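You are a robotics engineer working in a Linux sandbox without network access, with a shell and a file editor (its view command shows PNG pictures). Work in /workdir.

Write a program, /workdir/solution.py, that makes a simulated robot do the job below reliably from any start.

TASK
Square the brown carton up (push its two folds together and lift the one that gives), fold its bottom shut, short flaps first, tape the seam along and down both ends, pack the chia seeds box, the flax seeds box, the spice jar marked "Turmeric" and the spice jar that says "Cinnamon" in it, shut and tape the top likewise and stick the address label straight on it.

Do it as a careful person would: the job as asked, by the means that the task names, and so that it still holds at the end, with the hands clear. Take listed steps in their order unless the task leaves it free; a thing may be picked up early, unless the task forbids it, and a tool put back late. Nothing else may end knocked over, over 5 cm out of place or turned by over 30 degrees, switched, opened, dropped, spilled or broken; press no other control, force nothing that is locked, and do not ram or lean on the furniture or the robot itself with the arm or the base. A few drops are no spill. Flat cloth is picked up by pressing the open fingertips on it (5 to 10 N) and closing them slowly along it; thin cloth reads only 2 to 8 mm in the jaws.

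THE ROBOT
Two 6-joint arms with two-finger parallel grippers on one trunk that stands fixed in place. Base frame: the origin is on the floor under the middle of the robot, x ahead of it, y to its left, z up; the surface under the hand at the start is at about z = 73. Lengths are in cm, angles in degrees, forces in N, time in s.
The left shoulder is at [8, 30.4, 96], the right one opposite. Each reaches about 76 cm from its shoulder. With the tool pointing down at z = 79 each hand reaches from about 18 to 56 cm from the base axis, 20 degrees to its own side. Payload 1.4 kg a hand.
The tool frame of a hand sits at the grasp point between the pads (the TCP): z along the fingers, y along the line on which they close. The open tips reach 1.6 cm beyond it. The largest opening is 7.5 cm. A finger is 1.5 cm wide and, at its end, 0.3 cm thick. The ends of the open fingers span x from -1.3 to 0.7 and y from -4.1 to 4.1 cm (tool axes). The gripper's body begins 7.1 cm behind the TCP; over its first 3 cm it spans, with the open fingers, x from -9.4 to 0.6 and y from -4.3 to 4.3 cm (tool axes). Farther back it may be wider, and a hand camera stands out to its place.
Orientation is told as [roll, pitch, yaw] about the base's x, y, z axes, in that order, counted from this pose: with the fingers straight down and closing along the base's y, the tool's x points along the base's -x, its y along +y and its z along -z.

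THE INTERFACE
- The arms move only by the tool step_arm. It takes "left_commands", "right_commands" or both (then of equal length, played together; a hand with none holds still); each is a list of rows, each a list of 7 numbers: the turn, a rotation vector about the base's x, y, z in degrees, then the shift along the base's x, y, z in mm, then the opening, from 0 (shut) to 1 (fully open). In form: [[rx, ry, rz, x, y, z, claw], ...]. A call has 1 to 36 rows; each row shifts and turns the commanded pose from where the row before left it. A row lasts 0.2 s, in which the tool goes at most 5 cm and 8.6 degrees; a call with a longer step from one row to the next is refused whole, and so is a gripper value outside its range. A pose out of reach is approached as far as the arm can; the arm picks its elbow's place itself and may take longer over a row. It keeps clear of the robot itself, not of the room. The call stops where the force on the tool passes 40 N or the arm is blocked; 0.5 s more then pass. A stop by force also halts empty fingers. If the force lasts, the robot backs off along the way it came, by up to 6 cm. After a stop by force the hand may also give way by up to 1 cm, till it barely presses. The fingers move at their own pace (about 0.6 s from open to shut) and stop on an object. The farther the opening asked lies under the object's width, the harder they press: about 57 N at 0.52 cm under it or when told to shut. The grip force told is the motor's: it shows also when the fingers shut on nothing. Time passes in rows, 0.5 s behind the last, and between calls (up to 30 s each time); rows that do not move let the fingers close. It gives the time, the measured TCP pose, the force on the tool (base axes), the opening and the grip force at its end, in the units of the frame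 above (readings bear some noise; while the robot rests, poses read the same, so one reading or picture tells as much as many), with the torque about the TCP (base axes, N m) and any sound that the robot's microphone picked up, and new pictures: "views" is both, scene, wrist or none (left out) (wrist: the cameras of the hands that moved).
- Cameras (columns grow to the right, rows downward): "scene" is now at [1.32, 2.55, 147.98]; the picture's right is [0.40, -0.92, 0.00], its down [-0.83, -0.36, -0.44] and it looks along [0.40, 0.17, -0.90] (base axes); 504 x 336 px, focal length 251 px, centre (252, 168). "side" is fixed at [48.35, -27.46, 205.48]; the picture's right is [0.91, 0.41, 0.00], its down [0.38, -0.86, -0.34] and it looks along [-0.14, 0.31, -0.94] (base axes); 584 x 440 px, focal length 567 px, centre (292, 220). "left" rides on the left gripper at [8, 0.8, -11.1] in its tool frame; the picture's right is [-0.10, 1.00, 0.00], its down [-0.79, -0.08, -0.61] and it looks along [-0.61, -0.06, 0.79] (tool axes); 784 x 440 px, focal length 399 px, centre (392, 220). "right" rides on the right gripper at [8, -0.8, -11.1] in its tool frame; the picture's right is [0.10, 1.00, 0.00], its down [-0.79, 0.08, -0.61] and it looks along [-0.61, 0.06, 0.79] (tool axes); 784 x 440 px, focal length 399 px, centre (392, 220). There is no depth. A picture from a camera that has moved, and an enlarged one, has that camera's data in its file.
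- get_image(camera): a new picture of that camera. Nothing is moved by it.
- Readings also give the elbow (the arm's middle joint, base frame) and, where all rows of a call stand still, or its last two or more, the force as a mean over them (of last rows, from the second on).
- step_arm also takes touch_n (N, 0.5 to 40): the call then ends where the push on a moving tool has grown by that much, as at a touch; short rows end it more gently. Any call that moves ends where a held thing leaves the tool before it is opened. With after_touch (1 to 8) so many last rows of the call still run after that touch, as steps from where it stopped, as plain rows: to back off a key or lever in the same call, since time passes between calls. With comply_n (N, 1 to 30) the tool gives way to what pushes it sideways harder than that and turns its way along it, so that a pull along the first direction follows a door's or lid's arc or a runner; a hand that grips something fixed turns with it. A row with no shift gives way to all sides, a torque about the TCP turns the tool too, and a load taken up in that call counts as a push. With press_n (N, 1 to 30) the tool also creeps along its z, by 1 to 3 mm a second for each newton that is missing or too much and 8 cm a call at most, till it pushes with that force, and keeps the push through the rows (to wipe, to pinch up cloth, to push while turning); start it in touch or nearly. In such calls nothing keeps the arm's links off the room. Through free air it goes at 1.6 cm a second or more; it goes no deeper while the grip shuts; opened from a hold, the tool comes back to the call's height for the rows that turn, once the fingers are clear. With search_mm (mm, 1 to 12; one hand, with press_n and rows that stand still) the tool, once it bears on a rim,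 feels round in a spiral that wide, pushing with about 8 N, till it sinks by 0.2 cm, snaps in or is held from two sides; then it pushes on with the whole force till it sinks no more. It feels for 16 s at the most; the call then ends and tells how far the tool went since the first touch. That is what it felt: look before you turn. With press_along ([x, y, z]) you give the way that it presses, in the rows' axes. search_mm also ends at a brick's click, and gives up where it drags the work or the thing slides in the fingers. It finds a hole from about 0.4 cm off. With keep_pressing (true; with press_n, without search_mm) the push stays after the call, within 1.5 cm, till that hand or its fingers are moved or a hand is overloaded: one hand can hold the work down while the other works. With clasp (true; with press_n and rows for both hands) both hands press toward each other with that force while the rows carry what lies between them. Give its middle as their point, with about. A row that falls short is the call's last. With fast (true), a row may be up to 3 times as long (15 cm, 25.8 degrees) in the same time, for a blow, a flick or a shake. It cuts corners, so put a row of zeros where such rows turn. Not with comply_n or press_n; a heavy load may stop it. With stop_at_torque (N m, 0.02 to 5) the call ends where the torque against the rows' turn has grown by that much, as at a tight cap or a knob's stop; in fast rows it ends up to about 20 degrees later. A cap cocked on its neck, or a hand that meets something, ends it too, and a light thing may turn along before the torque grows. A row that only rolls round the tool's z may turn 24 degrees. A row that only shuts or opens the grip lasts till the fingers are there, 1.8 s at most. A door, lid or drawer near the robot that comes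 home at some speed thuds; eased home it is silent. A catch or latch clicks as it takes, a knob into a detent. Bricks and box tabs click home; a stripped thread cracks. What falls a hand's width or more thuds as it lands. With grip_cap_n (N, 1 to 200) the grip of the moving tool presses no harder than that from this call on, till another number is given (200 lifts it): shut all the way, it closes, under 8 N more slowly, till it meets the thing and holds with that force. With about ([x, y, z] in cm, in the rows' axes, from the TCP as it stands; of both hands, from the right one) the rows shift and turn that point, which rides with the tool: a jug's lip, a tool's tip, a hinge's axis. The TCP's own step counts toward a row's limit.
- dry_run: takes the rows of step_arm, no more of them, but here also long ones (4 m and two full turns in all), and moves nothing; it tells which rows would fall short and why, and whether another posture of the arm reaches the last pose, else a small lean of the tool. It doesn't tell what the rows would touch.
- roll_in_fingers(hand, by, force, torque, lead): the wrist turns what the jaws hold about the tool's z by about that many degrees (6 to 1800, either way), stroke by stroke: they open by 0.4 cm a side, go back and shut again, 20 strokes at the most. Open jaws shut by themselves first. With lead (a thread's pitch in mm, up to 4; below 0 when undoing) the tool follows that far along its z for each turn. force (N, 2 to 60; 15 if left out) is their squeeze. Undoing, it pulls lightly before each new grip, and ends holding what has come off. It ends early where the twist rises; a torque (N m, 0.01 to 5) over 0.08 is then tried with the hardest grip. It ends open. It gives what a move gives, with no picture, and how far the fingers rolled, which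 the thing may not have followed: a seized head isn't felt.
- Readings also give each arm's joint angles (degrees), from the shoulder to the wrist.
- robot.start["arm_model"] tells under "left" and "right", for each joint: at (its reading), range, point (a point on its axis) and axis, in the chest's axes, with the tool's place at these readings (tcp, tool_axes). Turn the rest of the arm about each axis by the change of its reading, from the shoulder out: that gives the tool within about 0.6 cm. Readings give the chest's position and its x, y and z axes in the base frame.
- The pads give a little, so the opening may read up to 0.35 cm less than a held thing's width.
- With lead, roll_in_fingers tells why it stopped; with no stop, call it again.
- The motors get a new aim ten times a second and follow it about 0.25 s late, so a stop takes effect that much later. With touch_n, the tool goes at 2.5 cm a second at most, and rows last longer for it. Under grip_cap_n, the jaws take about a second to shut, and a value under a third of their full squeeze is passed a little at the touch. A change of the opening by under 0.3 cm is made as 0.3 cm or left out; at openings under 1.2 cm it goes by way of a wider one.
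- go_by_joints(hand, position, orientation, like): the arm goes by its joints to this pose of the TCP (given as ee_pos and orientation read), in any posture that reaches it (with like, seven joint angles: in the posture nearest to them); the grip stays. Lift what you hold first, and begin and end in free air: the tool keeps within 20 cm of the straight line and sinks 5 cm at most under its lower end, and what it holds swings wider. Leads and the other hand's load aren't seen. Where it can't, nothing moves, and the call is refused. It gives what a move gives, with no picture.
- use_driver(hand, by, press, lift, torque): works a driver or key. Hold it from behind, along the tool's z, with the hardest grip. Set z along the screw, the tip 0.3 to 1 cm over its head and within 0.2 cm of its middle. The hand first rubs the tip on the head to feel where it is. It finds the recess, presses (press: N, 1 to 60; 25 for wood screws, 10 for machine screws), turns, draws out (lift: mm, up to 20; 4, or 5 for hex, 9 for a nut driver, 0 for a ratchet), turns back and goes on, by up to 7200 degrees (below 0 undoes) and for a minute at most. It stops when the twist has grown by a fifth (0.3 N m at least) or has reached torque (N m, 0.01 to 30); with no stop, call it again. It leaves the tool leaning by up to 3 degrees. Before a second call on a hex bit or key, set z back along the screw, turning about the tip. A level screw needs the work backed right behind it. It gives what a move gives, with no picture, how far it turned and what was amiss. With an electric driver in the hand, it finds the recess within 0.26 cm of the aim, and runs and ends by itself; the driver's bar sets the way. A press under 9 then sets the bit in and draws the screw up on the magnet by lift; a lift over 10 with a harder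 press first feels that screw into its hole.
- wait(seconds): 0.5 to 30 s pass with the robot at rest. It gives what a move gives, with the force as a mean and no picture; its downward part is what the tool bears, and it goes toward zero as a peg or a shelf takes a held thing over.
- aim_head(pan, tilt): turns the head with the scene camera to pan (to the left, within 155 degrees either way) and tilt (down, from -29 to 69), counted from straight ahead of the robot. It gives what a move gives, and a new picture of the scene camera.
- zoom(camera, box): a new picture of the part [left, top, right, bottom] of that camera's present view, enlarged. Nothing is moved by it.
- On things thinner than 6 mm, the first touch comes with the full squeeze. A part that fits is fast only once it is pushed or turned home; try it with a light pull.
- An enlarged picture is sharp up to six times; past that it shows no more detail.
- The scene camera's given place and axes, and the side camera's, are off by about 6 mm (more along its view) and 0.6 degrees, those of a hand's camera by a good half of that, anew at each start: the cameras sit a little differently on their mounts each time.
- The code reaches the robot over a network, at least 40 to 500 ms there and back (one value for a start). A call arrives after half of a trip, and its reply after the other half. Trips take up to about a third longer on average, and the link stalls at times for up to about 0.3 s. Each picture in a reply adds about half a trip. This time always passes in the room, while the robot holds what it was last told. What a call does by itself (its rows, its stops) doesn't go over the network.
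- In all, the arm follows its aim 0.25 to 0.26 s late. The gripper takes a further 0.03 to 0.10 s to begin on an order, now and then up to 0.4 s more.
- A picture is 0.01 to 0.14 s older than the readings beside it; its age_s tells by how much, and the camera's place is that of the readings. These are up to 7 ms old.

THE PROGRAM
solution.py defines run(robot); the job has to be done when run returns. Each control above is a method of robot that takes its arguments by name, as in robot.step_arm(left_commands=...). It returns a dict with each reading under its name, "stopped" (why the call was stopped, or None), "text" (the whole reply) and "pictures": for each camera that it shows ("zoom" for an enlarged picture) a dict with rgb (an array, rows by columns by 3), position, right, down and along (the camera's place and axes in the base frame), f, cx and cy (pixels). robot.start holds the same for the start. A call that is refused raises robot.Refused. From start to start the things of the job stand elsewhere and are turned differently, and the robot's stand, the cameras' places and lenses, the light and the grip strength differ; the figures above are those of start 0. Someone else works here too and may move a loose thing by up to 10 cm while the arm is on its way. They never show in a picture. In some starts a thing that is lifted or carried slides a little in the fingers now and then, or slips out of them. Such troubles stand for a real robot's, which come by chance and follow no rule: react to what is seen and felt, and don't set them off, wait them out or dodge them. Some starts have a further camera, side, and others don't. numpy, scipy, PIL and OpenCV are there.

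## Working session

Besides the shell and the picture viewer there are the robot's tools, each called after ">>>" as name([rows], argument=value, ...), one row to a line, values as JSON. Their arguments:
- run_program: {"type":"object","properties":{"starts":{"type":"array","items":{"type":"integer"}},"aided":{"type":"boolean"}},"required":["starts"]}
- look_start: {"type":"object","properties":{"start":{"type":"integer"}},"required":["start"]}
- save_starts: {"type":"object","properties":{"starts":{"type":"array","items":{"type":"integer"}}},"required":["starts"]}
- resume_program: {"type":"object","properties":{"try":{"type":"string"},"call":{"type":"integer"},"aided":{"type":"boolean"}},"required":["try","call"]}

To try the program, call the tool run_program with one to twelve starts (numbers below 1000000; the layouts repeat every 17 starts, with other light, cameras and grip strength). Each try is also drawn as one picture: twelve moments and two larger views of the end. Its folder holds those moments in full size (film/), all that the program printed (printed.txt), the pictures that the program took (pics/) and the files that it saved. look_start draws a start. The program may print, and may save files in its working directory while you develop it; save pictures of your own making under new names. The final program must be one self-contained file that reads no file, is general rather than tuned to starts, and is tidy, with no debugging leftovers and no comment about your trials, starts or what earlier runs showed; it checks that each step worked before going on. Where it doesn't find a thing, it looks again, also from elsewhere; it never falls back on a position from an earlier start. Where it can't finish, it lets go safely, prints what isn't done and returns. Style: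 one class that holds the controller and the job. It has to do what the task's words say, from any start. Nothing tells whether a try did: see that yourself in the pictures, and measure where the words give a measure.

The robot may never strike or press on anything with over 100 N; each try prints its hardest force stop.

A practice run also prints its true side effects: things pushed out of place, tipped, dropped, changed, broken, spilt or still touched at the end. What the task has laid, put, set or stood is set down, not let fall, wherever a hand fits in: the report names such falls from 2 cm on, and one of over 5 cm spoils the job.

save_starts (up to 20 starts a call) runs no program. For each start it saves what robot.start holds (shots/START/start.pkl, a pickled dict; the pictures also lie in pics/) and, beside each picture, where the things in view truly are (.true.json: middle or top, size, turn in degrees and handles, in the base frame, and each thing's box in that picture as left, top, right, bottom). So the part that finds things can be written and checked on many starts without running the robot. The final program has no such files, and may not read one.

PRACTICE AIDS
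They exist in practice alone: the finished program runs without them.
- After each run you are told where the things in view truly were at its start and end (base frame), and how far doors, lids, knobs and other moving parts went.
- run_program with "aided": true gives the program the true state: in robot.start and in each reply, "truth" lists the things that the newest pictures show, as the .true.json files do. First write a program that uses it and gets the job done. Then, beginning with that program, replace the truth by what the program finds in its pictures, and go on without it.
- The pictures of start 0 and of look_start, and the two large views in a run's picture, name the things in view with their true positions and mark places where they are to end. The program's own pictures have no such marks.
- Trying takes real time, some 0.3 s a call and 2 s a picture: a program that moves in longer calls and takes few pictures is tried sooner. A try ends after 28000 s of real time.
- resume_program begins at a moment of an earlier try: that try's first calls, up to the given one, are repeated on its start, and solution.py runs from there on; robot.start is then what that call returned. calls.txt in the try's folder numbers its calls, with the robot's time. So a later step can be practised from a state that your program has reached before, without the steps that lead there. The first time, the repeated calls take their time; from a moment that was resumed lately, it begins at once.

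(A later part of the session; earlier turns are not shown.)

```bash
cd /workdir && cat > /tmp/v.py <<'E'
from S import *
r='152_start283'
ims=[label(cv2.resize(loadpic(f'runs/{r}/pics/{n}_zoom.png')['rgb'],(504,336)),n) for n in (256,289,296,304,335,336,358,364,373)]
sheet(ims,3)
E
./py /tmp/v.py; cat src/j_gun.py; cat > solution.py <<'E'
import numpy as np
def run(robot):
    r = robot.get_image(camera='scene')
    s = robot.start
    for k in s:
        if k.endswith(('ee_pos', 'orientation', 'contact_force', 'width')): print(k, s[k])
    p = r['pictures']['scene']
    d = np.array((48, -19, 90)) - p['position']
    u = p['cx'] + p['f'] * d @ p['right'] / (d @ p['along']); v = p['cy'] + p['f'] * d @ p['down'] / (d @ p['along'])
    robot.zoom(camera='scene', box=[int(u - 72), int(v - 48), int(u + 72), int(v + 48)])
    for h in ('left', 'right'): robot.get_image(camera=h)
E
```

```text
    # ------------------------------------------------------------ the tape gun

    def look_for_gun(self):
        points = corners(slab(self.solids['trays'][1][0], (46, 46, 4)))
        self.clear_view(np.concatenate([corners(solid) for solid in self.solids['tape gun']]))
        picture = self.look(points)
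        self.take_tone_of_wood(picture)
        self.search(self.find_gun, picture, self.solids['trays'][1][0][:3, 3])

    def gun_ways(self, places, camera_side):
        """For places (x, y, yaw) of the lying gun and for several grips: poses over the handle and at it, and a rating."""
        lean, place = ([TAPING_LEAN], [-5.8]) if camera_side > 0 else grid([28, 40, 15, 0, -10], [-7.3])
        grips = gun_grip(camera_side, np.array(lean), np.array(place))
        frames = standing(*np.transpose(places), GUN_LEVEL)[:, None] @ grips
        ways = shift([8 * Z, 3 * Z, 0 * Z]) @ frames[:, :, None]
        rating = self.rate('right', ways.reshape(-1, 3, 4, 4), self.obstacles(['tape gun']), opening=5, tips=4)
        return ways, rating.reshape(ways.shape[:2]), grips

    def take_gun(self, camera_side):
        """Takes the gun by its handle and lifts it, with the hand's camera towards its nose (1) or away (-1)."""
        place = self.things['tape gun']
        (ways,), (rating,), grips = self.gun_ways([place], camera_side)
        index = self.best('take the tape gun', rating)
        way = ways[index]
        self.travel('right', way[0], 5, hold=0)
        self.confirm('tape gun', self.solids['tape gun'], lambda change: gun_model(change @ standing(*place, GUN_LEVEL)))
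        self.move('right', *way[1:], step=1, hold=2)
        self.grip('right', 0, hold=6, grip_cap_n=200)
        if not 1.6 < self.width('right') < 2.8:
            self.grip('right', 5)
            self.move('right', way[0])
            raise Trouble('did not get hold of the tape gun')
        grip = np.linalg.inv(standing(*place, GUN_LEVEL)) @ self.hand_pose('right')
        grip[1, 3] = grips[index][1, 3]
        self.load['right'] = gun_load(grip)
        self.solids['tape gun'] = []
        self.move('right', way[1], way[0], step=1.2)

    def measure_gun(self):
        """Corrects how the gun sits in the hand, from the head's view of it."""
        held, hand = self.load['right']['frame'], self.hand_pose('right')
        picture = self.look(np.concatenate([corners(solid) for solid in gun_solids(hand @ held)]))

        def changed(values):
            return shift(values[:3]) @ pose(spin(values[3:])) @ held

        guesses = [(0, 0, 0, 0, angle, 0) for angle in (0, -6, 6, -14, 14)]
        values, quality = fit_best([picture], lambda v: gun_model(hand @ changed(v)), guesses, (.5, .3, .3, 1.2, 4, 1.2), keep=2)
        self.note('gun', values, quality)
        if quality < .1:
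            raise Trouble('the tape gun is not in the hand as it should be')
        self.load['right'] = gun_load(np.linalg.inv(changed(values)))

    def lay_gun(self, place):
        """Lays the held gun down at a place (x, y, yaw)."""
        frame = standing(*place, GUN_LEVEL)
        down = frame @ np.linalg.inv(self.load['right']['frame'])
        self.travel('right', shift(6 * Z) @ down, hold=0)
        self.move('right', shift(1.5 * Z) @ down, shift(-.3 * Z) @ down, step=.7, hold=2)
        self.load['right'] = None
        self.move('right', down)
        self.grip('right', 5)
        self.things['tape gun'], self.solids['tape gun'] = np.array(place), gun_solids(frame)
        self.move('right', shift(8 * Z) @ down, hold=0)

    def handy_gun_place(self):
        """A place on the gun's tray at which the wrist can take it with its camera either way, also if it is a little off."""
        x, y = self.solids['trays'][1][0][:2, 3]
        places = np.column_stack(grid(x + np.array([-5, -2.5, 0, 2.5]), y + np.array([-2, 0]), np.arange(0, 70, 5)))
        rating = np.min([self.gun_ways(places + error, side)[1].max(1) for side in (1, -1)
                         for error in ((1, -1, 3), (-1, 1, -3))], 0)
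        return places[self.best('turn the tape gun', rating, np.linalg.norm((places - (x, y, 0)) * (.05, .05, .01), axis=1))]

    def fetch_gun(self):
        """Takes the gun for taping; as it first lies, it has to be turned on its tray for that."""
        self.look_for_gun()
        if self.gun_rest is None:
            self.gun_home, self.gun_rest = self.things['tape gun'], self.handy_gun_place()
        if self.gun_ways([self.things['tape gun']], 1)[1].max() < .3:
            self.take_gun(-1)
            self.lay_gun(self.gun_rest)
            self.look_for_gun()
        self.take_gun(1)

    def return_gun(self):
        """Puts the gun back as it lay."""
        for _ in range(3):
            self.look_for_gun()
            apart = self.things['tape gun'] - self.gun_home
            if np.linalg.norm(apart[:2]) < 2 and abs(wrap(apart[2])) < 12:
                return
            self.take_gun(-1)
            self.lay_gun(self.gun_home)
        raise Trouble('the tape gun does not lie as it did')
```

View /workdir/view/a.png

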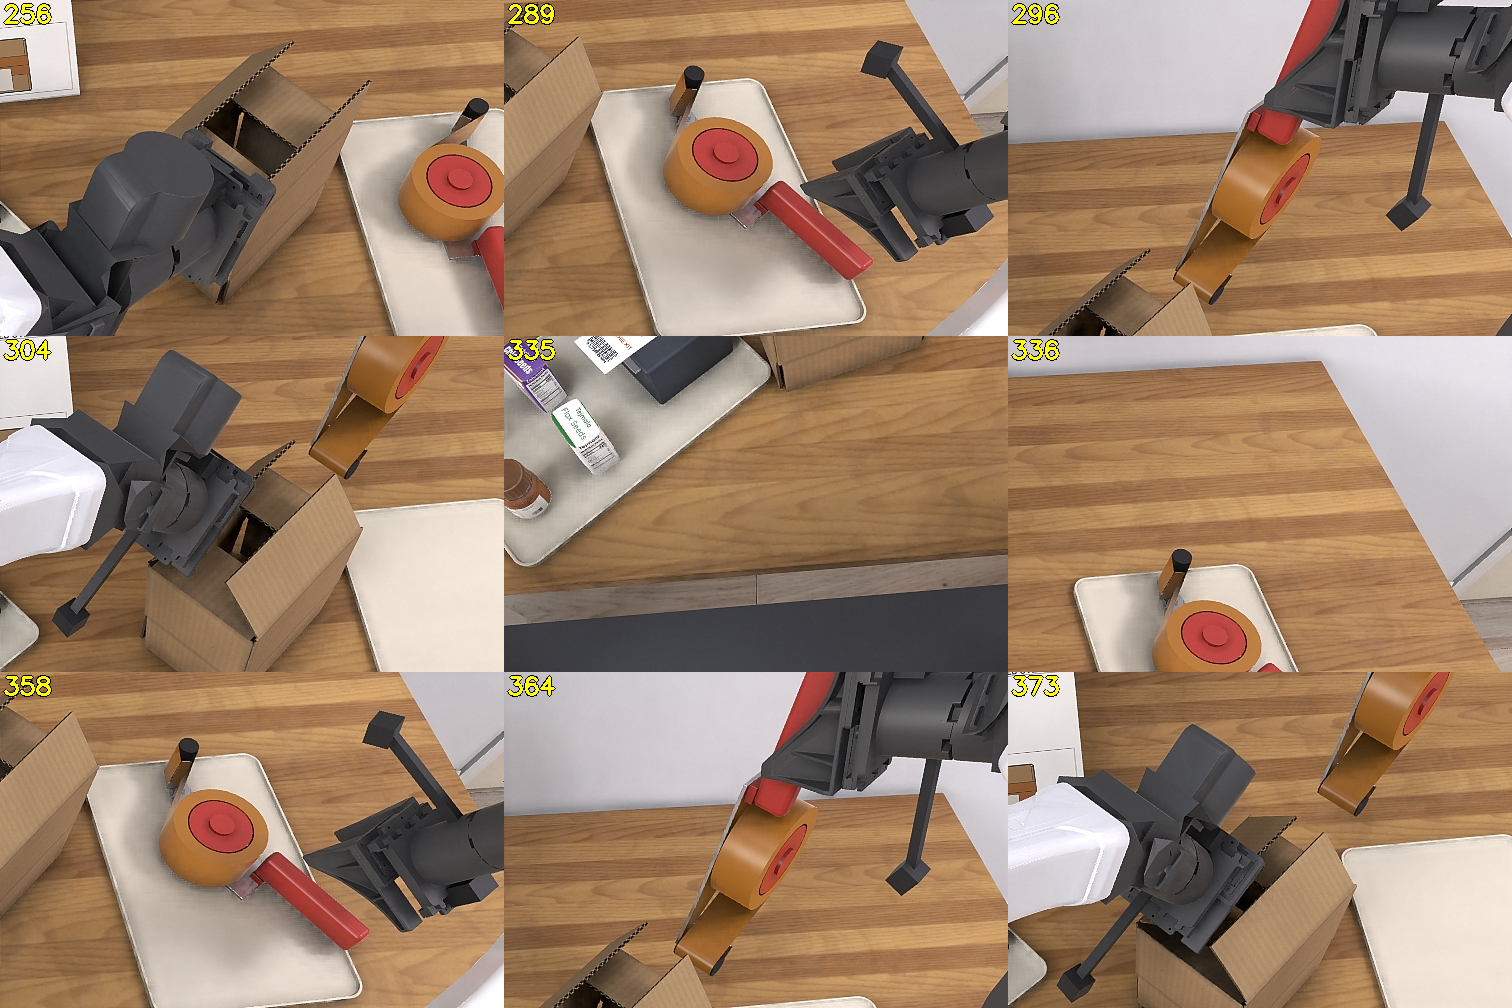

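>>> resume_program(try="152_start283", call=263, aided=true)

```text
start 283: the program ran to its end; ended at 701 s after 4 calls; force stops 0; side effects: kit gun is still touched; kit carton back is still touched; kit carton left bottom is still touched; kit carton back bottom is still touched; picture: runs/153_start283/film.png
truly, at the start (base frame, cm): brown carton middle [41.4, -8.6, 73.2], turned -72.0 degrees; chia seeds box middle [46.1, 31.5, 77.2], turned -137.0 degrees; brown carton inside top [37.4, -9.9, 79.8], turned -72.0 degrees; flax seeds box middle [37.8, 24.7, 77.2], turned -146.0 degrees; spice jar middle [40.5, 37.9, 77.0], turned -131.0 degrees; spice jar middle [32.4, 31.3, 77.0], turned -149.0 degrees; address label middle [48.4, 20.4, 81.0], turned -141.0 degrees; lid middle [32.4, 31.3, 79.9], turned -149.0 degrees; lid middle [40.5, 37.9, 79.9], turned -131.0 degrees; brown carton left bottom flap middle [33.2, -8.5, 73.8], turned to 0.0 degrees (shut 90.0, open 0.0); brown carton front bottom flap middle [33.6, -11.0, 73.2], turned to 0.0 degrees (shut 90.0, open 0.0); parcel parts tray middle [44.6, 25.1, 73.4], turned -141.0 degrees; brown carton left wall middle [40.6, -6.2, 73.8], turned to 2.0 degrees (shut 90.0, open 0.0); label feeder middle [50.8, 17.4, 77.2], turned -141.0 degrees; brown carton left top flap middle [48.0, -3.8, 73.8], turned to 0.0 degrees (shut 90.0, open 0.0); brown carton back bottom flap middle [37.5, -23.4, 74.0], turned to 0.0 degrees (shut 90.0, open 0.0)
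truly, at the end (base frame, cm): brown carton middle [40.8, -23.2, 84.4], turned -47.0 degrees; chia seeds box middle [46.1, 31.5, 77.2], turned -137.0 degrees; brown carton inside top [45.7, -18.6, 88.6], turned -47.0 degrees; flax seeds box middle [37.8, 24.7, 77.2], turned -146.0 degrees; spice jar middle [40.5, 37.9, 77.0], turned -131.0 degrees; spice jar middle [32.4, 31.3, 77.0], turned -149.0 degrees; address label middle [48.4, 20.4, 81.0], turned -141.0 degrees; brown carton left bottom flap middle [41.7, -14.4, 88.7], turned to 91.4 degrees (shut 90.0, open 0.0); brown carton back bottom flap middle [49.4, -15.4, 92.0], turned to 32.6 degrees (shut 90.0, open 0.0); brown carton left wall middle [39.5, -12.0, 84.4], turned to 89.2 degrees (shut 90.0, open 0.0); red tape gun middle [58.9, -29.9, 101.8], turned 128.0 degrees; brown carton back wall middle [50.7, -14.2, 84.4], turned to 90.8 degrees (shut 90.0, open 0.0); brown carton front bottom flap middle [42.5, -21.6, 91.6], turned to 45.0 degrees (shut 90.0, open 0.0); brown carton right bottom flap middle [49.8, -22.9, 89.1], turned to 85.3 degrees (shut 90.0, open 0.0); brown carton left top flap middle [39.5, -12.0, 76.6], turned to 0.0 degrees (shut 90.0, open 0.0); brown carton back top flap middle [50.9, -13.9, 76.3], turned to -5.8 degrees (shut 90.0, open 0.0)
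truly, parts that move: brown carton left bottom flap turns from 90 (shut) to 0 (open) degrees: 0 at the start, -0.2 to 109.1 on the way, 91.4 at the end; brown carton front bottom flap turns from 90 (shut) to 0 (open) degrees: 0 at the start, -0.5 to 90.4 on the way, 45 at the end; brown carton left wall turns from 90 (shut) to 0 (open) degrees: 2 at the start, 2 to 135 on the way, 89.2 at the end; brown carton left top flap turns from 90 (shut) to 0 (open) degrees: 0 at the start, 0 to 0 on the way, 0 at the end; brown carton back bottom flap turns from 90 (shut) to 0 (open) degrees: 0 at the start, -13.6 to 74.7 on the way, 32.6 at the end; brown carton front top flap turns from 90 (shut) to 0 (open) degrees: 0 at the start, -0.1 to 3.8 on the way, 3.4 at the end; brown carton back wall turns from 90 (shut) to 0 (open) degrees: 178 at the start, 45 to 178 on the way, 90.8 at the end; brown carton back top flap turns from 90 (shut) to 0 (open) degrees: 0 at the start, -5.8 to 2 on the way, -5.8 at the end
left_ee_pos [44.36, -11.14, 90.81]
left_orientation [-0.2, -42.5, -44.3]
left_contact_force [-3.7, 5.9, 18.4]
left_gripper_width 3.25
right_ee_pos [58.26, -28.43, 108.22]
right_orientation [19.3, -69.6, 22.5]
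right_contact_force [1.5, -2.7, -5.6]
right_gripper_width 2.19
```

```bash
cd /workdir && grep -n "def flute_angle" -A32 src/b_vision.py; sed -n '/def check_carton/,$p' src/f_survey.py; grep -n "def confirm\b" -A28 src/*.py | cut -d- -f3- ; grep -n "def goods_grip" -B22 -A22 src/b_models.py | cut -d- -f2-
```

```text
179:def flute_angle(picture, carton, wall, least=.028):
180-    """The angle of an upper long flap at which the flutes of its cut edge show; None if they show at none."""
181-    angles, places = np.arange(-50., 71), np.arange(-8.5, 8.5, .13)
182-    pixels = project(picture, apply(flap_frame(carton, wall, angles), np.outer(places, X) + (0, -BOARD / 2, FLAP)))
183-    changes = np.diff(tones(sample(picture['rgb'], pixels))[..., 0]).clip(-.3, .3)
184-    free = sample(uncovered(picture), pixels)[:, 1:]
185-    clearness = abs(changes * free @ np.exp(2j * np.pi * places[1:] / FLUTE)) / len(places)
186-    return angles[clearness.argmax()] if clearness.max() > least else None
187-
188-
189-def shrunk(picture, factor):
190-    size = np.array(picture['rgb'].shape[1::-1]) // factor
191-    images = {key: cv2.resize(picture[key][:size[1] * factor, :size[0] * factor], tuple(size), interpolation=cv2.INTER_AREA)
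192-              for key in ('rgb', 'likeness', 'tape')}
193-    return dict(picture, **images, **{key: picture[key] / factor for key in ('f', 'cx', 'cy')})
194-
195-
196-def table_grid(low, high, pitch, height):
197-    return np.stack(np.meshgrid(np.arange(low[0], high[0], pitch), np.arange(low[1], high[1], pitch), height,
198-                                indexing='ij'), -1)[:, :, 0]
199-
200-
201-def top_view(picture, points):
202-    """The tones that a picture shows at a grid of points; NaN where it does not show them."""
203-    depth = (points - picture['position']) @ picture['along']
204-    pixels = np.where(depth[..., None] > 1, project(picture, points), -9).clip(-9, 9999)
205-    size = (points[1, 0, 0] - points[0, 0, 0]) * picture['f'] / np.median(abs(depth))
206-    image = tones(sample(cv2.GaussianBlur(picture['rgb'], (0, 0), max(.3, .4 * size)), pixels))
207-    image[sample(uncovered(picture), pixels) < .99] = np.nan
208-    return image
209-
210-
211-def grain(image):
    def check_carton(self, *others, **spreads):
        """Measures the carton. If it is not as expected it is searched for, also in other states."""
        points = np.concatenate([corners(solid) for solid in carton_solids(self.carton)])
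        self.clear_view(points)
        picture = self.for_carton(self.look(points + (points - points.mean(0)) * .25))
        quality, carton = self.fit_carton(picture, self.carton, **spreads)
        self.note('m', quality, carton)
        if quality > (1.25 if lying(carton) else 1.04):
            self.carton = carton
        else:
            self.find_carton(self.carton, *others)

    def confirm(self, name, solids, model):
        """Makes sure, with the hands already near, that a thing has not been moved. Returns the picture and the fit."""
        picture = self.look(np.concatenate([corners(solid) for solid in solids]))
        picture['balls'] = picture['balls'][0], picture['balls'][1] + .3
        picture['solids'] = [solid for other in (*THINGS, 'tape gun') if other != name for solid in self.solids[other]]
        _, quality = fit_model([picture], lambda v: model(shift((*v, 0))), (0, 0), (.3, .3), (.18, .08))
        seen = edge_points(picture, model, np.eye(4), .08)[2]
        self.note('confirm', name, quality * (seen + 10) / (seen + 1e-9), int(seen))
        if seen > 60 and quality < .12 * seen / (seen + 10):
            raise Trouble(f'the {name} is no longer where it was')
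        return picture, quality

    def confirm_carton(self):
        def model(change):
            return outline(carton_solids(dict(self.carton, frame=change @ self.carton['frame'])))

        solids = carton_solids(self.carton)
        picture, quality = self.confirm('carton', solids, model)
        share = overlap(self.for_carton(picture), solids)
        self.note('overlap', share)
        if max(share, quality) < .35 - self.whim / 2:
            raise Trouble('the carton is no longer where it was')
src/f_survey.py:249:    def confirm(self, name, solids, model):
        """Makes sure, with the hands already near, that a thing has not been moved. Returns the picture and the fit."""
        picture = self.look(np.concatenate([corners(solid) for solid in solids]))
        picture['balls'] = picture['balls'][0], picture['balls'][1] + .3
        picture['solids'] = [solid for other in (*THINGS, 'tape gun') if other != name for solid in self.solids[other]]
        _, quality = fit_model([picture], lambda v: model(shift((*v, 0))), (0, 0), (.3, .3), (.18, .08))
        seen = edge_points(picture, model, np.eye(4), .08)[2]
        self.note('confirm', name, quality * (seen + 10) / (seen + 1e-9), int(seen))
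        if seen > 60 and quality < .12 * seen / (seen + 10):
            raise Trouble(f'the {name} is no longer where it was')
        return picture, quality

    def confirm_carton(self):
        def model(change):
            return outline(carton_solids(dict(self.carton, frame=change @ self.carton['frame'])))

        solids = carton_solids(self.carton)
        picture, quality = self.confirm('carton', solids, model)
        share = overlap(self.for_carton(picture), solids)
        self.note('overlap', share)
        if max(share, quality) < .35 - self.whim / 2:
            raise Trouble('the carton is no longer where it was')


def fallen(size):
    return size[2] < GOODS_HEIGHT


def own_foot(size):
    """The middle of the face that one of the goods should stand on, seen from the middle of that on which it rests."""
    return shift((-size[0] / 2, 0, size[2] / 2)) @ turn(Y, 90) if fallen(size) else np.eye(4)


def packet_model(values, floor, size):
    return outline([slab(standing(*values, floor), np.subtract(size, (.2, .2, .1)))])


def jar_model(values, floor, size):
    frame = standing(*values[:2], values[2] * fallen(size), floor) @ own_foot(size)
    flank = unit(np.cross(frame[:3, 2], frame[:3, 3] - HEAD)) * JAR_RADIUS
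    flanks = np.array([apply(frame, np.outer([.1, 4.6], Z)) + side * flank for side in (1, -1)])
    return joined(drum(frame, JAR_RADIUS, .1, 4.6), drum(frame, 1.95, 5.5, 7.3), (flanks[:2 * fallen(size)], []))


172:def goods_grip(size, lean, offset=0, camera_side=1):
    """A hand's pose on one of the goods: near the top of one that stands, low on one that lies."""
    fingers = -sin(lean) * X - cos(lean) * Z
    tip = (.8, 0, size[2] / 2 - .7) if fallen(size) else (offset, 0, size[2] - 1) + .9 * fingers
    return tool(fingers, camera_side * X, tip)


def jaws_for(size):
    """How far a hand opens to take one of the goods."""
    return 6.2 if size[1] < 5 else FULL_OPENING


def goods_load(size, grip):
    """What a hand has to know of a jar or packet that it holds."""
    if size == JAR_SIZES[0]:
        balls = np.array([(0, 0, z, JAR_RADIUS) for z in (.8, 3, 5.2)])
    else:
        balls = np.array([(x * (size[0] / 2 - .7), y * (size[1] / 2 - .7), z, .8)
                          for x in (1, -1) for y in (1, -1) for z in np.linspace(.5, size[2] - .6, 3)])
    frame = np.linalg.inv(grip)
    return {'frame': frame, 'weight': 1., 'centre': apply(frame, size[2] / 2 * Z),
            'balls': np.column_stack([apply(frame, balls[:, :3]), balls[:, 3]])}
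```

```bash
cd /workdir && ls runs/142_start239 runs/142_start242 | tr '\n' ' '; for f in runs/13[67]_*/log.txt runs/142_*/log.txt; do grep -B3 -E "^\[[0-9]+\] (04|13)fold" $f | grep -oE "up \[[^]]*\]|(04|13)fold" | tr '\n' ' ' | sed -E 's/(up \[[^]]*\] )*up \[ *([0-9]+)\. +[0-9]+\. +([0-9]+)\. +[0-9]+\.\] (04|13)fold/\2,\3/g'; echo -n '| '; done; cat > /tmp/v.py <<'E'
from S import *
ims=[label(cv2.resize(loadpic(f)['rgb'],(756,440)),'283') for f in sorted(glob.glob('runs/153_start283/pics/*.png'))[-3:-1]]
for r,n in (('152_start273',range(487,493)),('152_start276',range(580,586))):
    ims.append(label(cv2.resize(mosaic(r,n)['rgb'],(756,440)),r))
sheet(ims,2)
E
./py /tmp/v.py
```

```text
runs/142_start239: calls.txt end.pkl film film.png log.txt pics printed.txt solution.py st_0066_00looktablover.pkl st_0122_01squaup.pkl st_0135_02stanbottup.pkl st_0175_03foldshorbottflap.pkl st_0220_04foldlongbottflap.pkl st_0286_05tapebott.pkl st_0302_06tipover.pkl st_0315_07stanupri.pkl st_0354_08packchiaseedbox.pkl st_0377_09packflaxseedbox.pkl st_0400_10packturmjar.pkl st_0423_11packcinnjar.pkl st_0434_12foldshortopflap.pkl st_0481_13foldlongtopflap.pkl st_0534_14tapetop.pkl st_0569_15sticlabeon.pkl st_0585_16puttapegunback.pkl st_0585_17takehandaway.pkl  runs/142_start242: calls.txt end.pkl film film.png log.txt pics printed.txt solution.py st_0066_00looktablover.pkl st_0117_01squaup.pkl st_0130_02stanbottup.pkl st_0170_03foldshorbottflap.pkl st_0217_04foldlongbottflap.pkl st_0279_05tapebott.pkl st_0289_06tipover.pkl st_0303_07stanupri.pkl st_0326_08packchiaseedbox.pkl st_0349_09packflaxseedbox.pkl st_0390_10packturmjar.pkl st_0412_11packcinnjar.pkl st_0424_12foldshortopflap.pkl st_0470_13foldlongtopflap.pkl st_0522_14tapetop.pkl st_0558_15sticlabeon.pkl st_0594_16puttapegunback.pkl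 st_0594_17takehandaway.pkl 42,36 41,40 | 44,34 42,41 | 43,34 42,40 | 43,34 42,40 | 43,35 43,40 | 43,34 42,41 | 44,34 43,40 | 42,35 41,39 | 43,34 42,41 | 43,34 42,40 | 42,34 40,40 | 42,34 42,40 | 42,35 42,40 | 42,37 40,40 | 42,34 42,40 | 42,38 41,40 | 42,35 41,40 | 43,34 42,40 | 42,34 42,40 | 42,35 41,40 | 43,34 43,41 | 42,35 42,41 | 42,35 41,40 | | 43,34 43,40 | 41,33 41,40 | 44,32 43,40 | 43,32 42,40 | 43,35 43,41 | 42,35 42,41 | 42,34 41,40 | 43,34 42,40 | 43,34 42,40 | 42,35 42,38 | 42,34 42,40 | 42,34 42,40 | 
```

View /workdir/view/a.png

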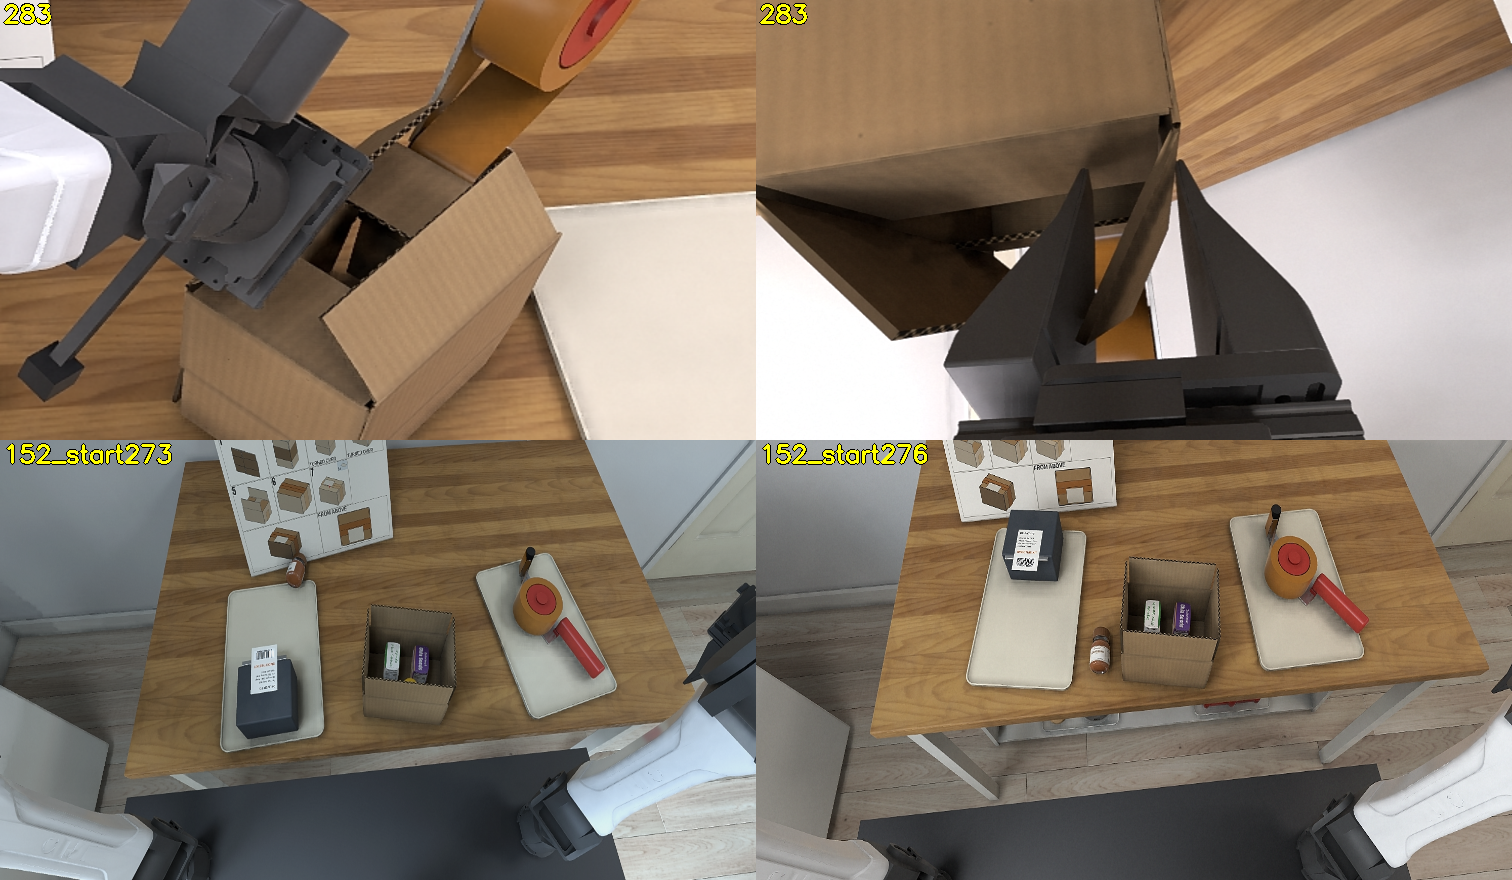

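```bash
cd /workdir && sed -n '/def for_carton/,/def check_carton/p' src/f_survey.py | head -75; grep -n "def fit_model" -A34 src/b_vision.py | cut -d- -f2-; grep -n "def fit_best" -A10 src/b_vision.py | cut -d- -f2-; grep -n "_PLACE" src/b_models.py; sed -n '/def hand_picture/,/def glance/p' src/d_capture.py | head -30
```

```text
    def for_carton(self, picture):
        """The picture with what else stands in it, its tape, and each pixel's likeness: 1 for card or tape, -1 for table.

        Card is paler than the wood or, where warm sunlight gives it the wood's hue, much lighter.
        """
        others = [solid for name in (*THINGS, 'tape gun') for solid in self.solids[name]]
        image = cv2.GaussianBlur(tones(picture['rgb']), (0, 0), 1)
        lightness, paleness = image[..., 0], self.paleness(image)
        wooden = abs(paleness) < abs(paleness).min() + .1
        sunlit = np.maximum(lightness - np.median(lightness[wooden]) - .1, 0) * (abs(paleness) < .3)
        hue = np.maximum(paleness, np.minimum(paleness + .8 * sunlit, .4))
        likeness = np.interp(hue, (-.8, -.55, -.4, .07, .18, .62, .8), (1, 0, -1, -1, 1, 1, -.1))
        likeness *= np.interp(lightness - np.median(lightness), (-1, -.5), (0, 1))
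        likeness = cv2.morphologyEx(likeness.astype(np.float32), cv2.MORPH_OPEN, np.ones((4, 4)))
        off_table = box(np.eye(4), (10, -90, TABLE - .1), (self.table_edge + .5, 60, TABLE))
        likeness *= uncovered(picture) * ~silhouette(picture, [off_table, *others])
        tape = (paleness < -.6) & (likeness > 0)
        return dict(picture, solids=others, likeness=likeness, tape=tape.astype(np.float32))

    @staticmethod
    def fit_carton(picture, carton, reach=2., turned=4., skew=3., flaps=0.):
        """Corrects a state's pose, skew and upper flaps, which may be off by so much. Returns how well it fits, and it."""
        def changed(values):
            return dict(moved(carton, (*values[:2], 0), values[2]), skew=carton['skew'] + values[3],
                        upper=carton['upper'] + values[4:])

        def model(values):
            return outline(carton_solids(changed(values)))

        steps = np.arange(-2 * reach, 2 * reach + .1, .6)
        offsets = np.column_stack(grid(steps, steps, [0]))
        guesses = []
        for yaw in np.linspace(-2, 2, 2 * int(turned / 2) + 1) * turned:
            scores = scan(picture, model, np.r_[0, 0, yaw, np.zeros(5)], offsets)
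            guess = np.r_[offsets[scores.argmax(), :2], yaw, np.zeros(5)]
            guesses.append((scores.max() + overlap(picture, model(guess)[1]) / 2, guess))
        guesses = [guess for _, guess in sorted(guesses, key=lambda guess: -guess[0])[:3]] + [np.zeros(8)]
        spread = np.r_[.8, .8, 3, np.r_[skew, np.broadcast_to(flaps, 4)] * (not carton.get('taped'))] + .01
        values, _ = fit_best([picture], model, guesses, spread, keep=2)
        doubt = 0
        for wall in () if carton.get('taped') else (uppermost(carton),) if lying(carton) else (NEAR, FAR):
            angle = flute_angle(picture, changed(values), wall)
            if angle is not None and (angle < -12 or not lying(carton)):
                values[4 + wall], spread[4 + wall] = angle - carton['upper'][wall], .01
            elif not lying(carton) and changed(values)['upper'][wall] < 65:
                doubt += .08
        values, quality = fit_model([picture], model, values, spread / 8, (.08,))
        return quality + carton_overlap(picture, changed(values)) - doubt, changed(values)

    def find_carton(self, *states):
        """Searches the table for the carton, which is in one of some states or in a variant of them."""
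        self.park()
        picture = self.for_carton(self.look(corners(box(np.eye(4), (18, -46, TABLE), (72, 16, TABLE + 20)))))
        coarse, guesses = shrunk(picture, 3), []
        for state in itertools.chain(*map(variants, states)):
            state = moved(state, (WORK_SPOT - state['frame'][:3, 3]) * (1, 1, 0))
            state = moved(state, slide_over(coarse, carton_solids(state)))
            turns = [moved(state, yaw=yaw) for yaw in range(-90, 90, 10)]
            turns = [moved(turned, slide_over(coarse, carton_solids(turned))) for turned in turns]
            guesses += sorted(((carton_overlap(coarse, turned), turned) for turned in turns), key=lambda guess: -guess[0])[:2]
        guesses = [states[0]] + [guess for _, guess in sorted(guesses, key=lambda guess: -guess[0])[:8]]
        fits = [self.fit_carton(picture, guess, .6, 2.5, 7 * (guess['lower'].min() < 80),
                                12 * (guess['upper'] < 85) * (not lying(guess))) for guess in guesses]
        quality, carton = max(fits, key=lambda fit: fit[0])
        self.note('SEARCH', quality, carton)
        if quality < .9 - max(self.whim - .12, 0):
            raise Trouble('lost sight of the carton')
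        self.carton = carton

    def check_carton(self, *others, **spreads):
103:def fit_model(pictures, model, guess, spread, blurs=(.7, .35, .18, .08), pull=.01):
    """Moves a model's values, each within about its spread, until its edges lie on those of the pictures.

    The model turns values into edges and the boxes that hide them. Returns the values and a score up to 1.
    """
    random = np.random.default_rng(0)
    guess, spread = np.array(guess, float), np.array(spread, float)
    values, reach, quality = guess, .8, 0
    for blur in blurs:
        scorers = [edge_scorer(picture, model, values, spread, blur) for picture in pictures]
        total = sum(weight for _, weight in scorers) + 10
        best, scatter = np.zeros(len(guess)), np.full(len(guess), reach)
        for count in (900, 300, 300, 200, 200, 200):
            trials = random.normal(size=(count, len(guess))) * scatter
            alone = np.eye(len(guess))[random.integers(len(guess), size=count // 3)]
            trials[:count // 3] = alone * random.normal(size=alone.shape) * reach
            trials[0] = 0
            trials += best
            scores = sum(score(trials) for score, _ in scorers) / total
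            order = np.argsort(pull * ((trials + (values - guess) / spread)**2).sum(1) - scores)[:12]
            best, quality = trials[order[0]], scores[order[0]]
            scatter = np.minimum(trials[order].std(0) + .1 * scatter, .8 * scatter)
        values, reach = values + best * spread, reach * .45
    return values, quality


def fit_best(pictures, model, guesses, spread, keep=3, blurs=(.7, .35, .18, .08)):
    """Fits from many guesses roughly, and from the best of those finely."""
    rough = sorted((fit_model(pictures, model, guess, spread, blurs[:2]) for guess in guesses), key=lambda f: -f[1])
    return max((fit_model(pictures, model, values, np.array(spread) / 3, blurs[1:]) for values, _ in rough[:keep]),
               key=lambda fit: fit[1])


def silhouette(picture, solids):
    mask = np.zeros(picture['rgb'].shape[:2], np.uint8)
129:def fit_best(pictures, model, guesses, spread, keep=3, blurs=(.7, .35, .18, .08)):
    """Fits from many guesses roughly, and from the best of those finely."""
    rough = sorted((fit_model(pictures, model, guess, spread, blurs[:2]) for guess in guesses), key=lambda f: -f[1])
    return max((fit_model(pictures, model, values, np.array(spread) / 3, blurs[1:]) for values, _ in rough[:keep]),
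               key=lambda fit: fit[1])


def silhouette(picture, solids):
    mask = np.zeros(picture['rgb'].shape[:2], np.uint8)
    for solid in solids:
        cv2.fillConvexPoly(mask, cv2.convexHull((8 * project(picture, corners(solid))).astype(np.int32)), 1, shift=3)
260:FOLDING_PLACE, TAPING_PLACE, PACKING_PLACE = (40, -16, -85), (47.5, -18, -47), (34.5, -11, -100)
    def hand_picture(self, hand):
        """A picture from a hand's camera that knows where it was truly taken and what hides things in it."""
        picture = self.call('get_image', camera=hand)['pictures'][hand]
        frame = self.hand_pose(hand)
        centres, radii = hand_balls(self.width(hand))
        eye = frame @ self.mount_error[hand] @ np.linalg.inv(self.read_pose(hand)) @ camera_pose(picture)
        return dict(seen_from(picture, eye), balls=(apply(frame, centres[:30]), radii[:30] + .25))

    def glance(self, hand, target, direction):
```

```bash
cd /workdir && ls -d runs/1[34]*_start{215,232,249,266}; cat > /tmp/v.py <<'E'
from S import *
f=glob.glob('runs/137_start232/st_*04fold*')[0]; b=bot('137_start232',int(f.split('st_')[1][:4])); b.head_error=np.eye(4)
b.aim={h:(standing(20, 55 * SIDE[h], 60 * SIDE[h], 100) @ pose(DOWN),np.zeros(6)) for h in SIDE}
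r='152_start283'; ims=[]
b.take_tone_of_wood(dict(mosaic(r,[327,328,329,331,332,333]),balls=(np.zeros((1,3)),np.zeros(1)),solids=[]))
for n in (252,267):
    p=dict(mosaic(r,[n]),balls=(np.zeros((1,3)),np.zeros(1)),solids=[])
    q,c=b.fit_carton(b.for_carton(p),b.carton,flaps=(5,6,5,6)); print(n,q,c['frame'][:3,3],yaw_of(c['frame']),c['upper'],c['skew'])
    ims.append(label(draw(p,lambda v:outline(carton_solids(c)),[0],crop=None),n))
for n in (296,304):
    p=mosaic(r,[n]); ims.append(label(draw(p,lambda v:outline(carton_solids(c)),[0],crop=None),n))
sheet(ims,2,1.4)
E
./py /tmp/v.py
```

```text
runs/131_start215
runs/137_start232
runs/140_start232
runs/143_start249
runs/144_start266
252 1.256803171911358 [ 47.7  -17.88  84.3 ] -48.26073594588248 [-1.   86.84 40.   85.36] 87.14605417923049
267 1.3035717012887278 [ 48.04 -17.75  84.3 ] -48.8222223498077 [43.   85.36 34.   87.23] 88.67778168915592
```

View /workdir/view/a.png

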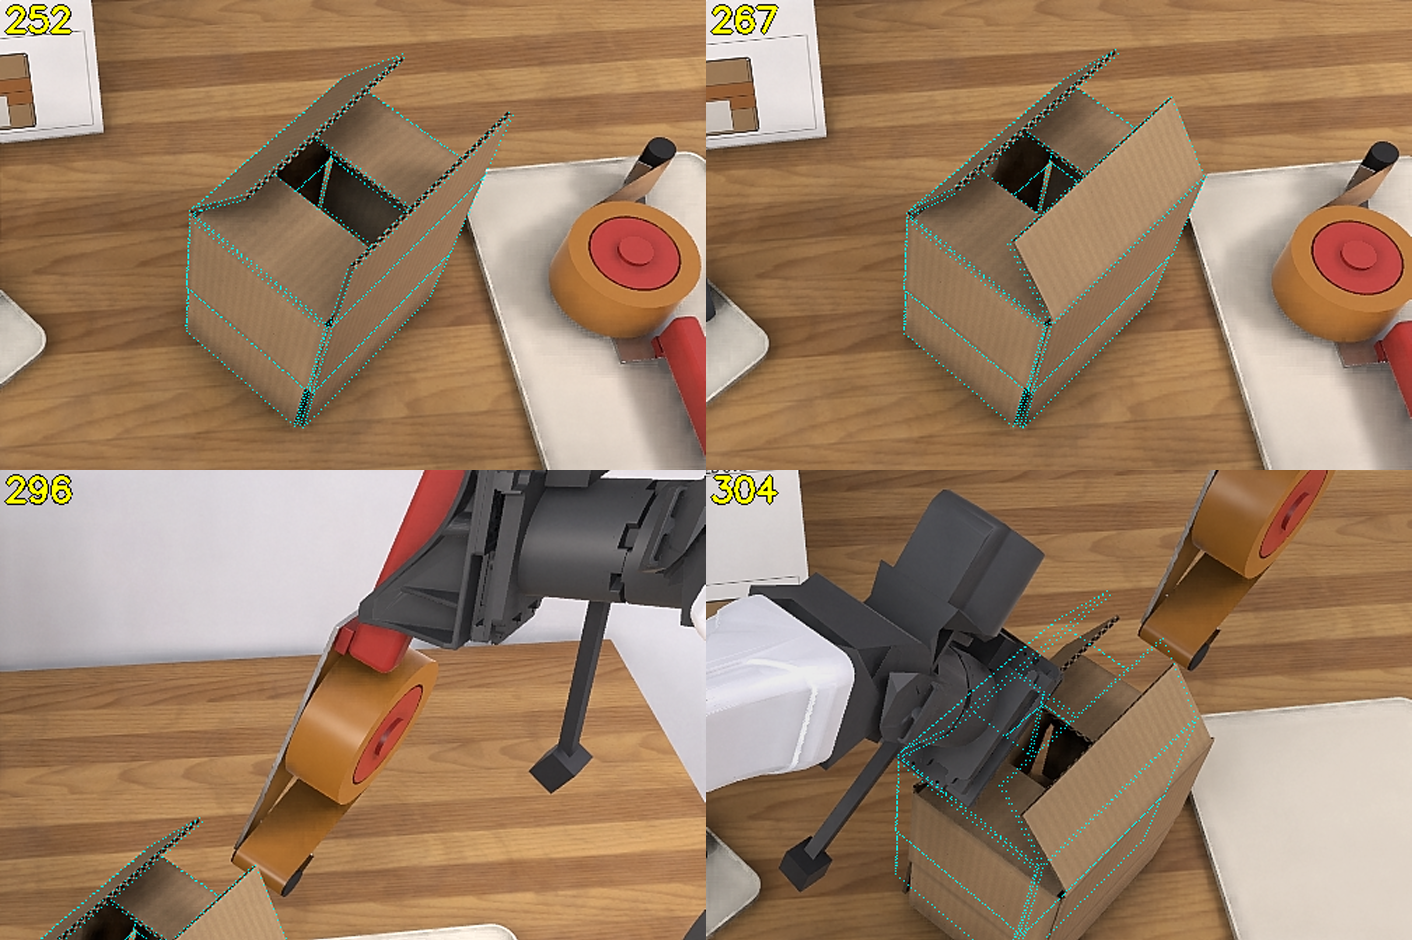

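```bash
cd /workdir && cat > /tmp/e.py <<'E'
from tools.ed import sub
s = open('src/k_pack.py').read()
a, b = s.index('    def standing_plans('), s.index('    def relay_plans(')
s = s[:a] + '''    def moving_plans(self, name, spots, twists, grips, face):
        """Ways to set one of the goods down on a face, given some spots, twists from their headings, and grips."""
        index, twist = grid(range(len(spots)), twists)
        x, y, heading, cost = spots[index].T
        frames = standing(x, y, heading + twist, self.floor_at(x, y)) @ np.linalg.inv(face)
        lowered, obstacles = shift(np.outer([8, 2.5, 0], Z)) @ frames[:, None], self.obstacles(['table', 'trays', name])
        return [self.goods_plan(hand, name, grip, lowered, obstacles, cost + np.linalg.norm(grip[:2, 2] + (.26, 0)) / 3.3)
                for hand in SIDE for grip in grips]

    def stand_goods_up(self, name):
        """Stands one of the goods up again if it has fallen over. If it lies awkwardly, it is first laid in a handier way."""
        for _ in range(4):
            size = self.sizes[name]
            if not fallen(size):
                return
            spots = np.vstack([self.free_spots(name, hand) for hand in SIDE])
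            grips = [goods_grip(size, lean, 0, side) for lean in (25, 35, 45, 55) for side in (1, -1)]
            plans = self.moving_plans(name, spots, np.arange(0, 360, 30), grips, own_foot(size))
            if max(plan['rating'] for plan in plans) < -.1:
                grips = [turn(X, roll, size[2] / 2 * Z) @ goods_grip(size, lean, 0, side) for lean in range(-60, 61, 15)
                         for side in (1, -1) for roll in ((0, -18, 18) if name in JARS else (0,))]
                plans = self.moving_plans(name, spots, np.arange(80, 281, 25), grips, np.eye(4))
            plan = self.best_plan(f'stand the {name} up', plans)
            self.note('stand up', name, plan['hand'], plan['rating'], plan['take'][-1, :3, 2], plan['lowered'][-1, :3, 3])
            self.carry_goods(name, plan['hand'], plan['grip'], plan['take'], plan['lowered'])
            self.park()
            self.dropped[name] = THINGS[name][2]
            self.find_things([name], self.overview())
        raise Trouble(f'the {name} does not stand')

''' + s[b:]
open('src/k_pack.py', 'w').write(s)
sub('src/k_pack.py', """        twists = np.arange(0, 360, 15 if name in JARS else 180)
        return self.standing_plans(name, spots, twists, [(lean, 1) for lean in range(-45, 46, 15)])
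""", """        grips = [goods_grip(self.sizes[name], lean) for lean in range(-45, 46, 15)]
        return self.moving_plans(name, spots, np.arange(0, 360, 15 if name in JARS else 180), grips, np.eye(4))
""")
sub('src/k_pack.py', """        if fallen(self.sizes[name]):
            self.stand_goods_up(name)
        for attempt""", """        self.stand_goods_up(name)
        for attempt""")
E
PYTHONPATH=. python3 /tmp/e.py; grep -n "def note_thing" -A12 src/f_survey.py; grep -n "def floor_at" -A6 src/*.py;  grep -n "def place_of" -A4 src/*.py; grep -n "'card'" src/f_survey.py; nproc; cat > /tmp/mc.py <<'E'
from S import *
from multiprocessing import Pool
class Done(Exception): pass
def one(a):
    run,place=a
    f=glob.glob(f'runs/{run}/st_*10pack*')[0]; b=bot(run,int(f.split('st_')[1][:4])); name='cinnamon jar'
    b.note=lambda *a:None; b.why=lambda *a,**k:None
    b.sizes[name]=JAR_SIZES[1]; b.note_thing(name,np.array(place,float))
    pts=apply(b.place_of(name),[(-1.7,0,2.2),(1.7,0,2.2)])
    if place[0]<b.table_edge+2 or (len(set(place))==3 and place[2]%1 and (min(box_distance(pts,s).min() for s in b.obstacles(['table','trays',name]))<2.1 or np.linalg.norm(pts[0,:2]-b.carton['frame'][:2,3])<10)): return None
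    R=[]; mp=b.moving_plans
    def m(*a): p=mp(*a); R.append(round(max(q['rating'] for q in p),2)); return p
    b.moving_plans=m
    def cg(n,h,g,t,l): R.append((h,l[-1][:2,3].round(),round(yaw_of(l[-1])))); raise Done
    b.carry_goods=cg; t=time.time()
    try: b.stand_goods_up(name)
    except (Done,Trouble): pass
    if len(R)==3:
        b.note_thing(name,np.r_[R[2][1],R[2][2]])
        try: b.stand_goods_up(name)
        except (Done,Trouble): pass
        R=R[:4]
    return run[-3:],np.round(place),R,round(time.time()-t,1)
if __name__=='__main__':
    g=np.random.default_rng(0)
    J=[('142_start239',(62.4,15.5,y)) for y in (-31,149)]+[('142_start242',(42.9,3.5,-7))]+[(f'142_start{237+k%12}',(g.uniform(27,62),g.uniform(-8,40),g.uniform(-180,180))) for k in range(70)]
    res=[r for r in Pool().map(one,J,1) if r]
    print('direct',sum(r[2][0]>=-.1 for r in res),'of',len(res))
    for r in res:
        if r[2][0]<-.1: print(*r)
E
time OMP_NUM_THREADS=1 timeout 200 ./py /tmp/mc.py | sed 's/np.float64//g; s/array//g'
```

```text
76:    def note_thing(self, name, values):
77-        self.things[name] = values
78-        self.solids[name] = (self.model_of(name, values)(values)[1] if name == 'label'
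79-                             else [slab(self.place_of(name), self.sizes[name])])
80-
81-    def match_thing(self, name, size, picture):
82-        """The best few fits of a thing around the goods' tray and around where it was last, each as quality and values."""
83-        tray, level = self.solids['trays'][0], TRAY_FLOOR + size[2]
84-        middle = tray[0][:2, 3]
85-        last = self.things.get(name, middle)[:2]
86-        points = table_grid(np.minimum(middle - 28, last - 11), np.maximum(middle + 28, last + 11), .5, level)
87-        off_tray = box_distance(points * (1, 1, 0) + TABLE * Z, tray)
88-        image = cv2.GaussianBlur(top_view(picture, points), (0, 0), 1.4)
src/f_survey.py:62:    def floor_at(self, x, y):
src/f_survey.py-63-        """The level on which things stand at these places."""
src/f_survey.py-64-        points = np.stack(np.broadcast_arrays(x, y, TRAY_FLOOR), -1)
src/f_survey.py-65-        return np.where(box_distance(points.reshape(-1, 3), self.solids['trays'][0]) < 0, TRAY_FLOOR, TABLE).reshape(np.shape(x))
src/f_survey.py-66-
src/f_survey.py-67-    def place_of(self, name):
src/f_survey.py-68-        """A frame in the middle of a thing's foot."""
src/f_survey.py:67:    def place_of(self, name):
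src/f_survey.py-68-        """A frame in the middle of a thing's foot."""
src/f_survey.py-69-        x, y, yaw = self.things[name]
src/f_survey.py-70-        return standing(x, y, yaw, self.floor_at(x, y))
src/f_survey.py-71-
28:        self.solids['card'] = []
34:            self.solids['card'] = [box(frame, (-.5, foot[0, 1] - 3, 0), (25, 50, 30))]
117:        others = [solid for other in (*THINGS, 'card') if other != name for solid in self.solids.get(other, [])]
2
direct 32 of 52
242 [43.  4. -7.] [(-0.74), (0.31), ('left', ([37.,  7.]), 68), (0.89)] 5.4
238 [ 28.  31. 149.] [(-2.99), (0.07), ('left', ([32.,  8.]), 164), (0.41)] 6.1
239 [48. 27. 16.] [(-0.76), (0.79), ('left', ([40., 38.]), 93), (0.84)] 5.0
239 [ 48.   8. -39.] [(-0.76), (0.37), ('left', ([32.,  5.]), -148), (0.05)] 6.1
243 [ 39.  -1. -18.] [(-0.48), (-0.02), ('right', ([30.,  6.]), 161), (0.59)] 6.7
244 [  55.    3. -161.] [(-0.63), (-0.52)] 4.3
245 [  41.    2. -147.] [(-0.97), (-0.27)] 5.8
239 [60. 14. 93.] [(-0.52), (-0.02), ('left', ([40., 38.]), 118), (0.84)] 5.2
237 [28. 27. 41.] [(-0.39), (0.4), ('left', ([40., 24.]), -115), (0.59)] 5.6
238 [  28.   27. -174.] [(-0.61), (-0.02), ('right', ([34.,  9.]), 168), (0.12)] 6.5
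239 [ 54.  17. 154.] [(-0.35), (0.69), ('left', ([40., 38.]), 93), (0.84)] 5.2
243 [  58.    3. -135.] [(-0.42), (-0.41)] 5.2
238 [ 56.  12. 119.] [(-1.14), (-0.82)] 6.0
239 [  27.   10. -152.] [(-0.76), (0.74), ('left', ([32.,  5.]), 36), (0.08)] 6.3
241 [ 60.  -2. 131.] [(-0.39), (0.0), ('left', ([36., 13.]), 100), (0.55)] 4.8
244 [ 38.   5. 131.] [(-0.16), (0.49), ('right', ([ 45., -25.]), -98), (0.88)] 5.8
245 [ 58.  17. -56.] [(-1.78), (-0.93)] 4.3
248 [61. 36. 89.] [(-1.4), (0.31), ('left', ([40., 36.]), 90), (0.84)] 4.5
240 [47.  1.  9.] [(-1.09), (0.21), ('left', ([34., 10.]), 69), (0.59)] 5.6
241 [ 45.  -4. 173.] [(-1.16), (-0.68)] 4.3
real	1m6.015s
user	2m7.790s
sys	0m1.076s
```

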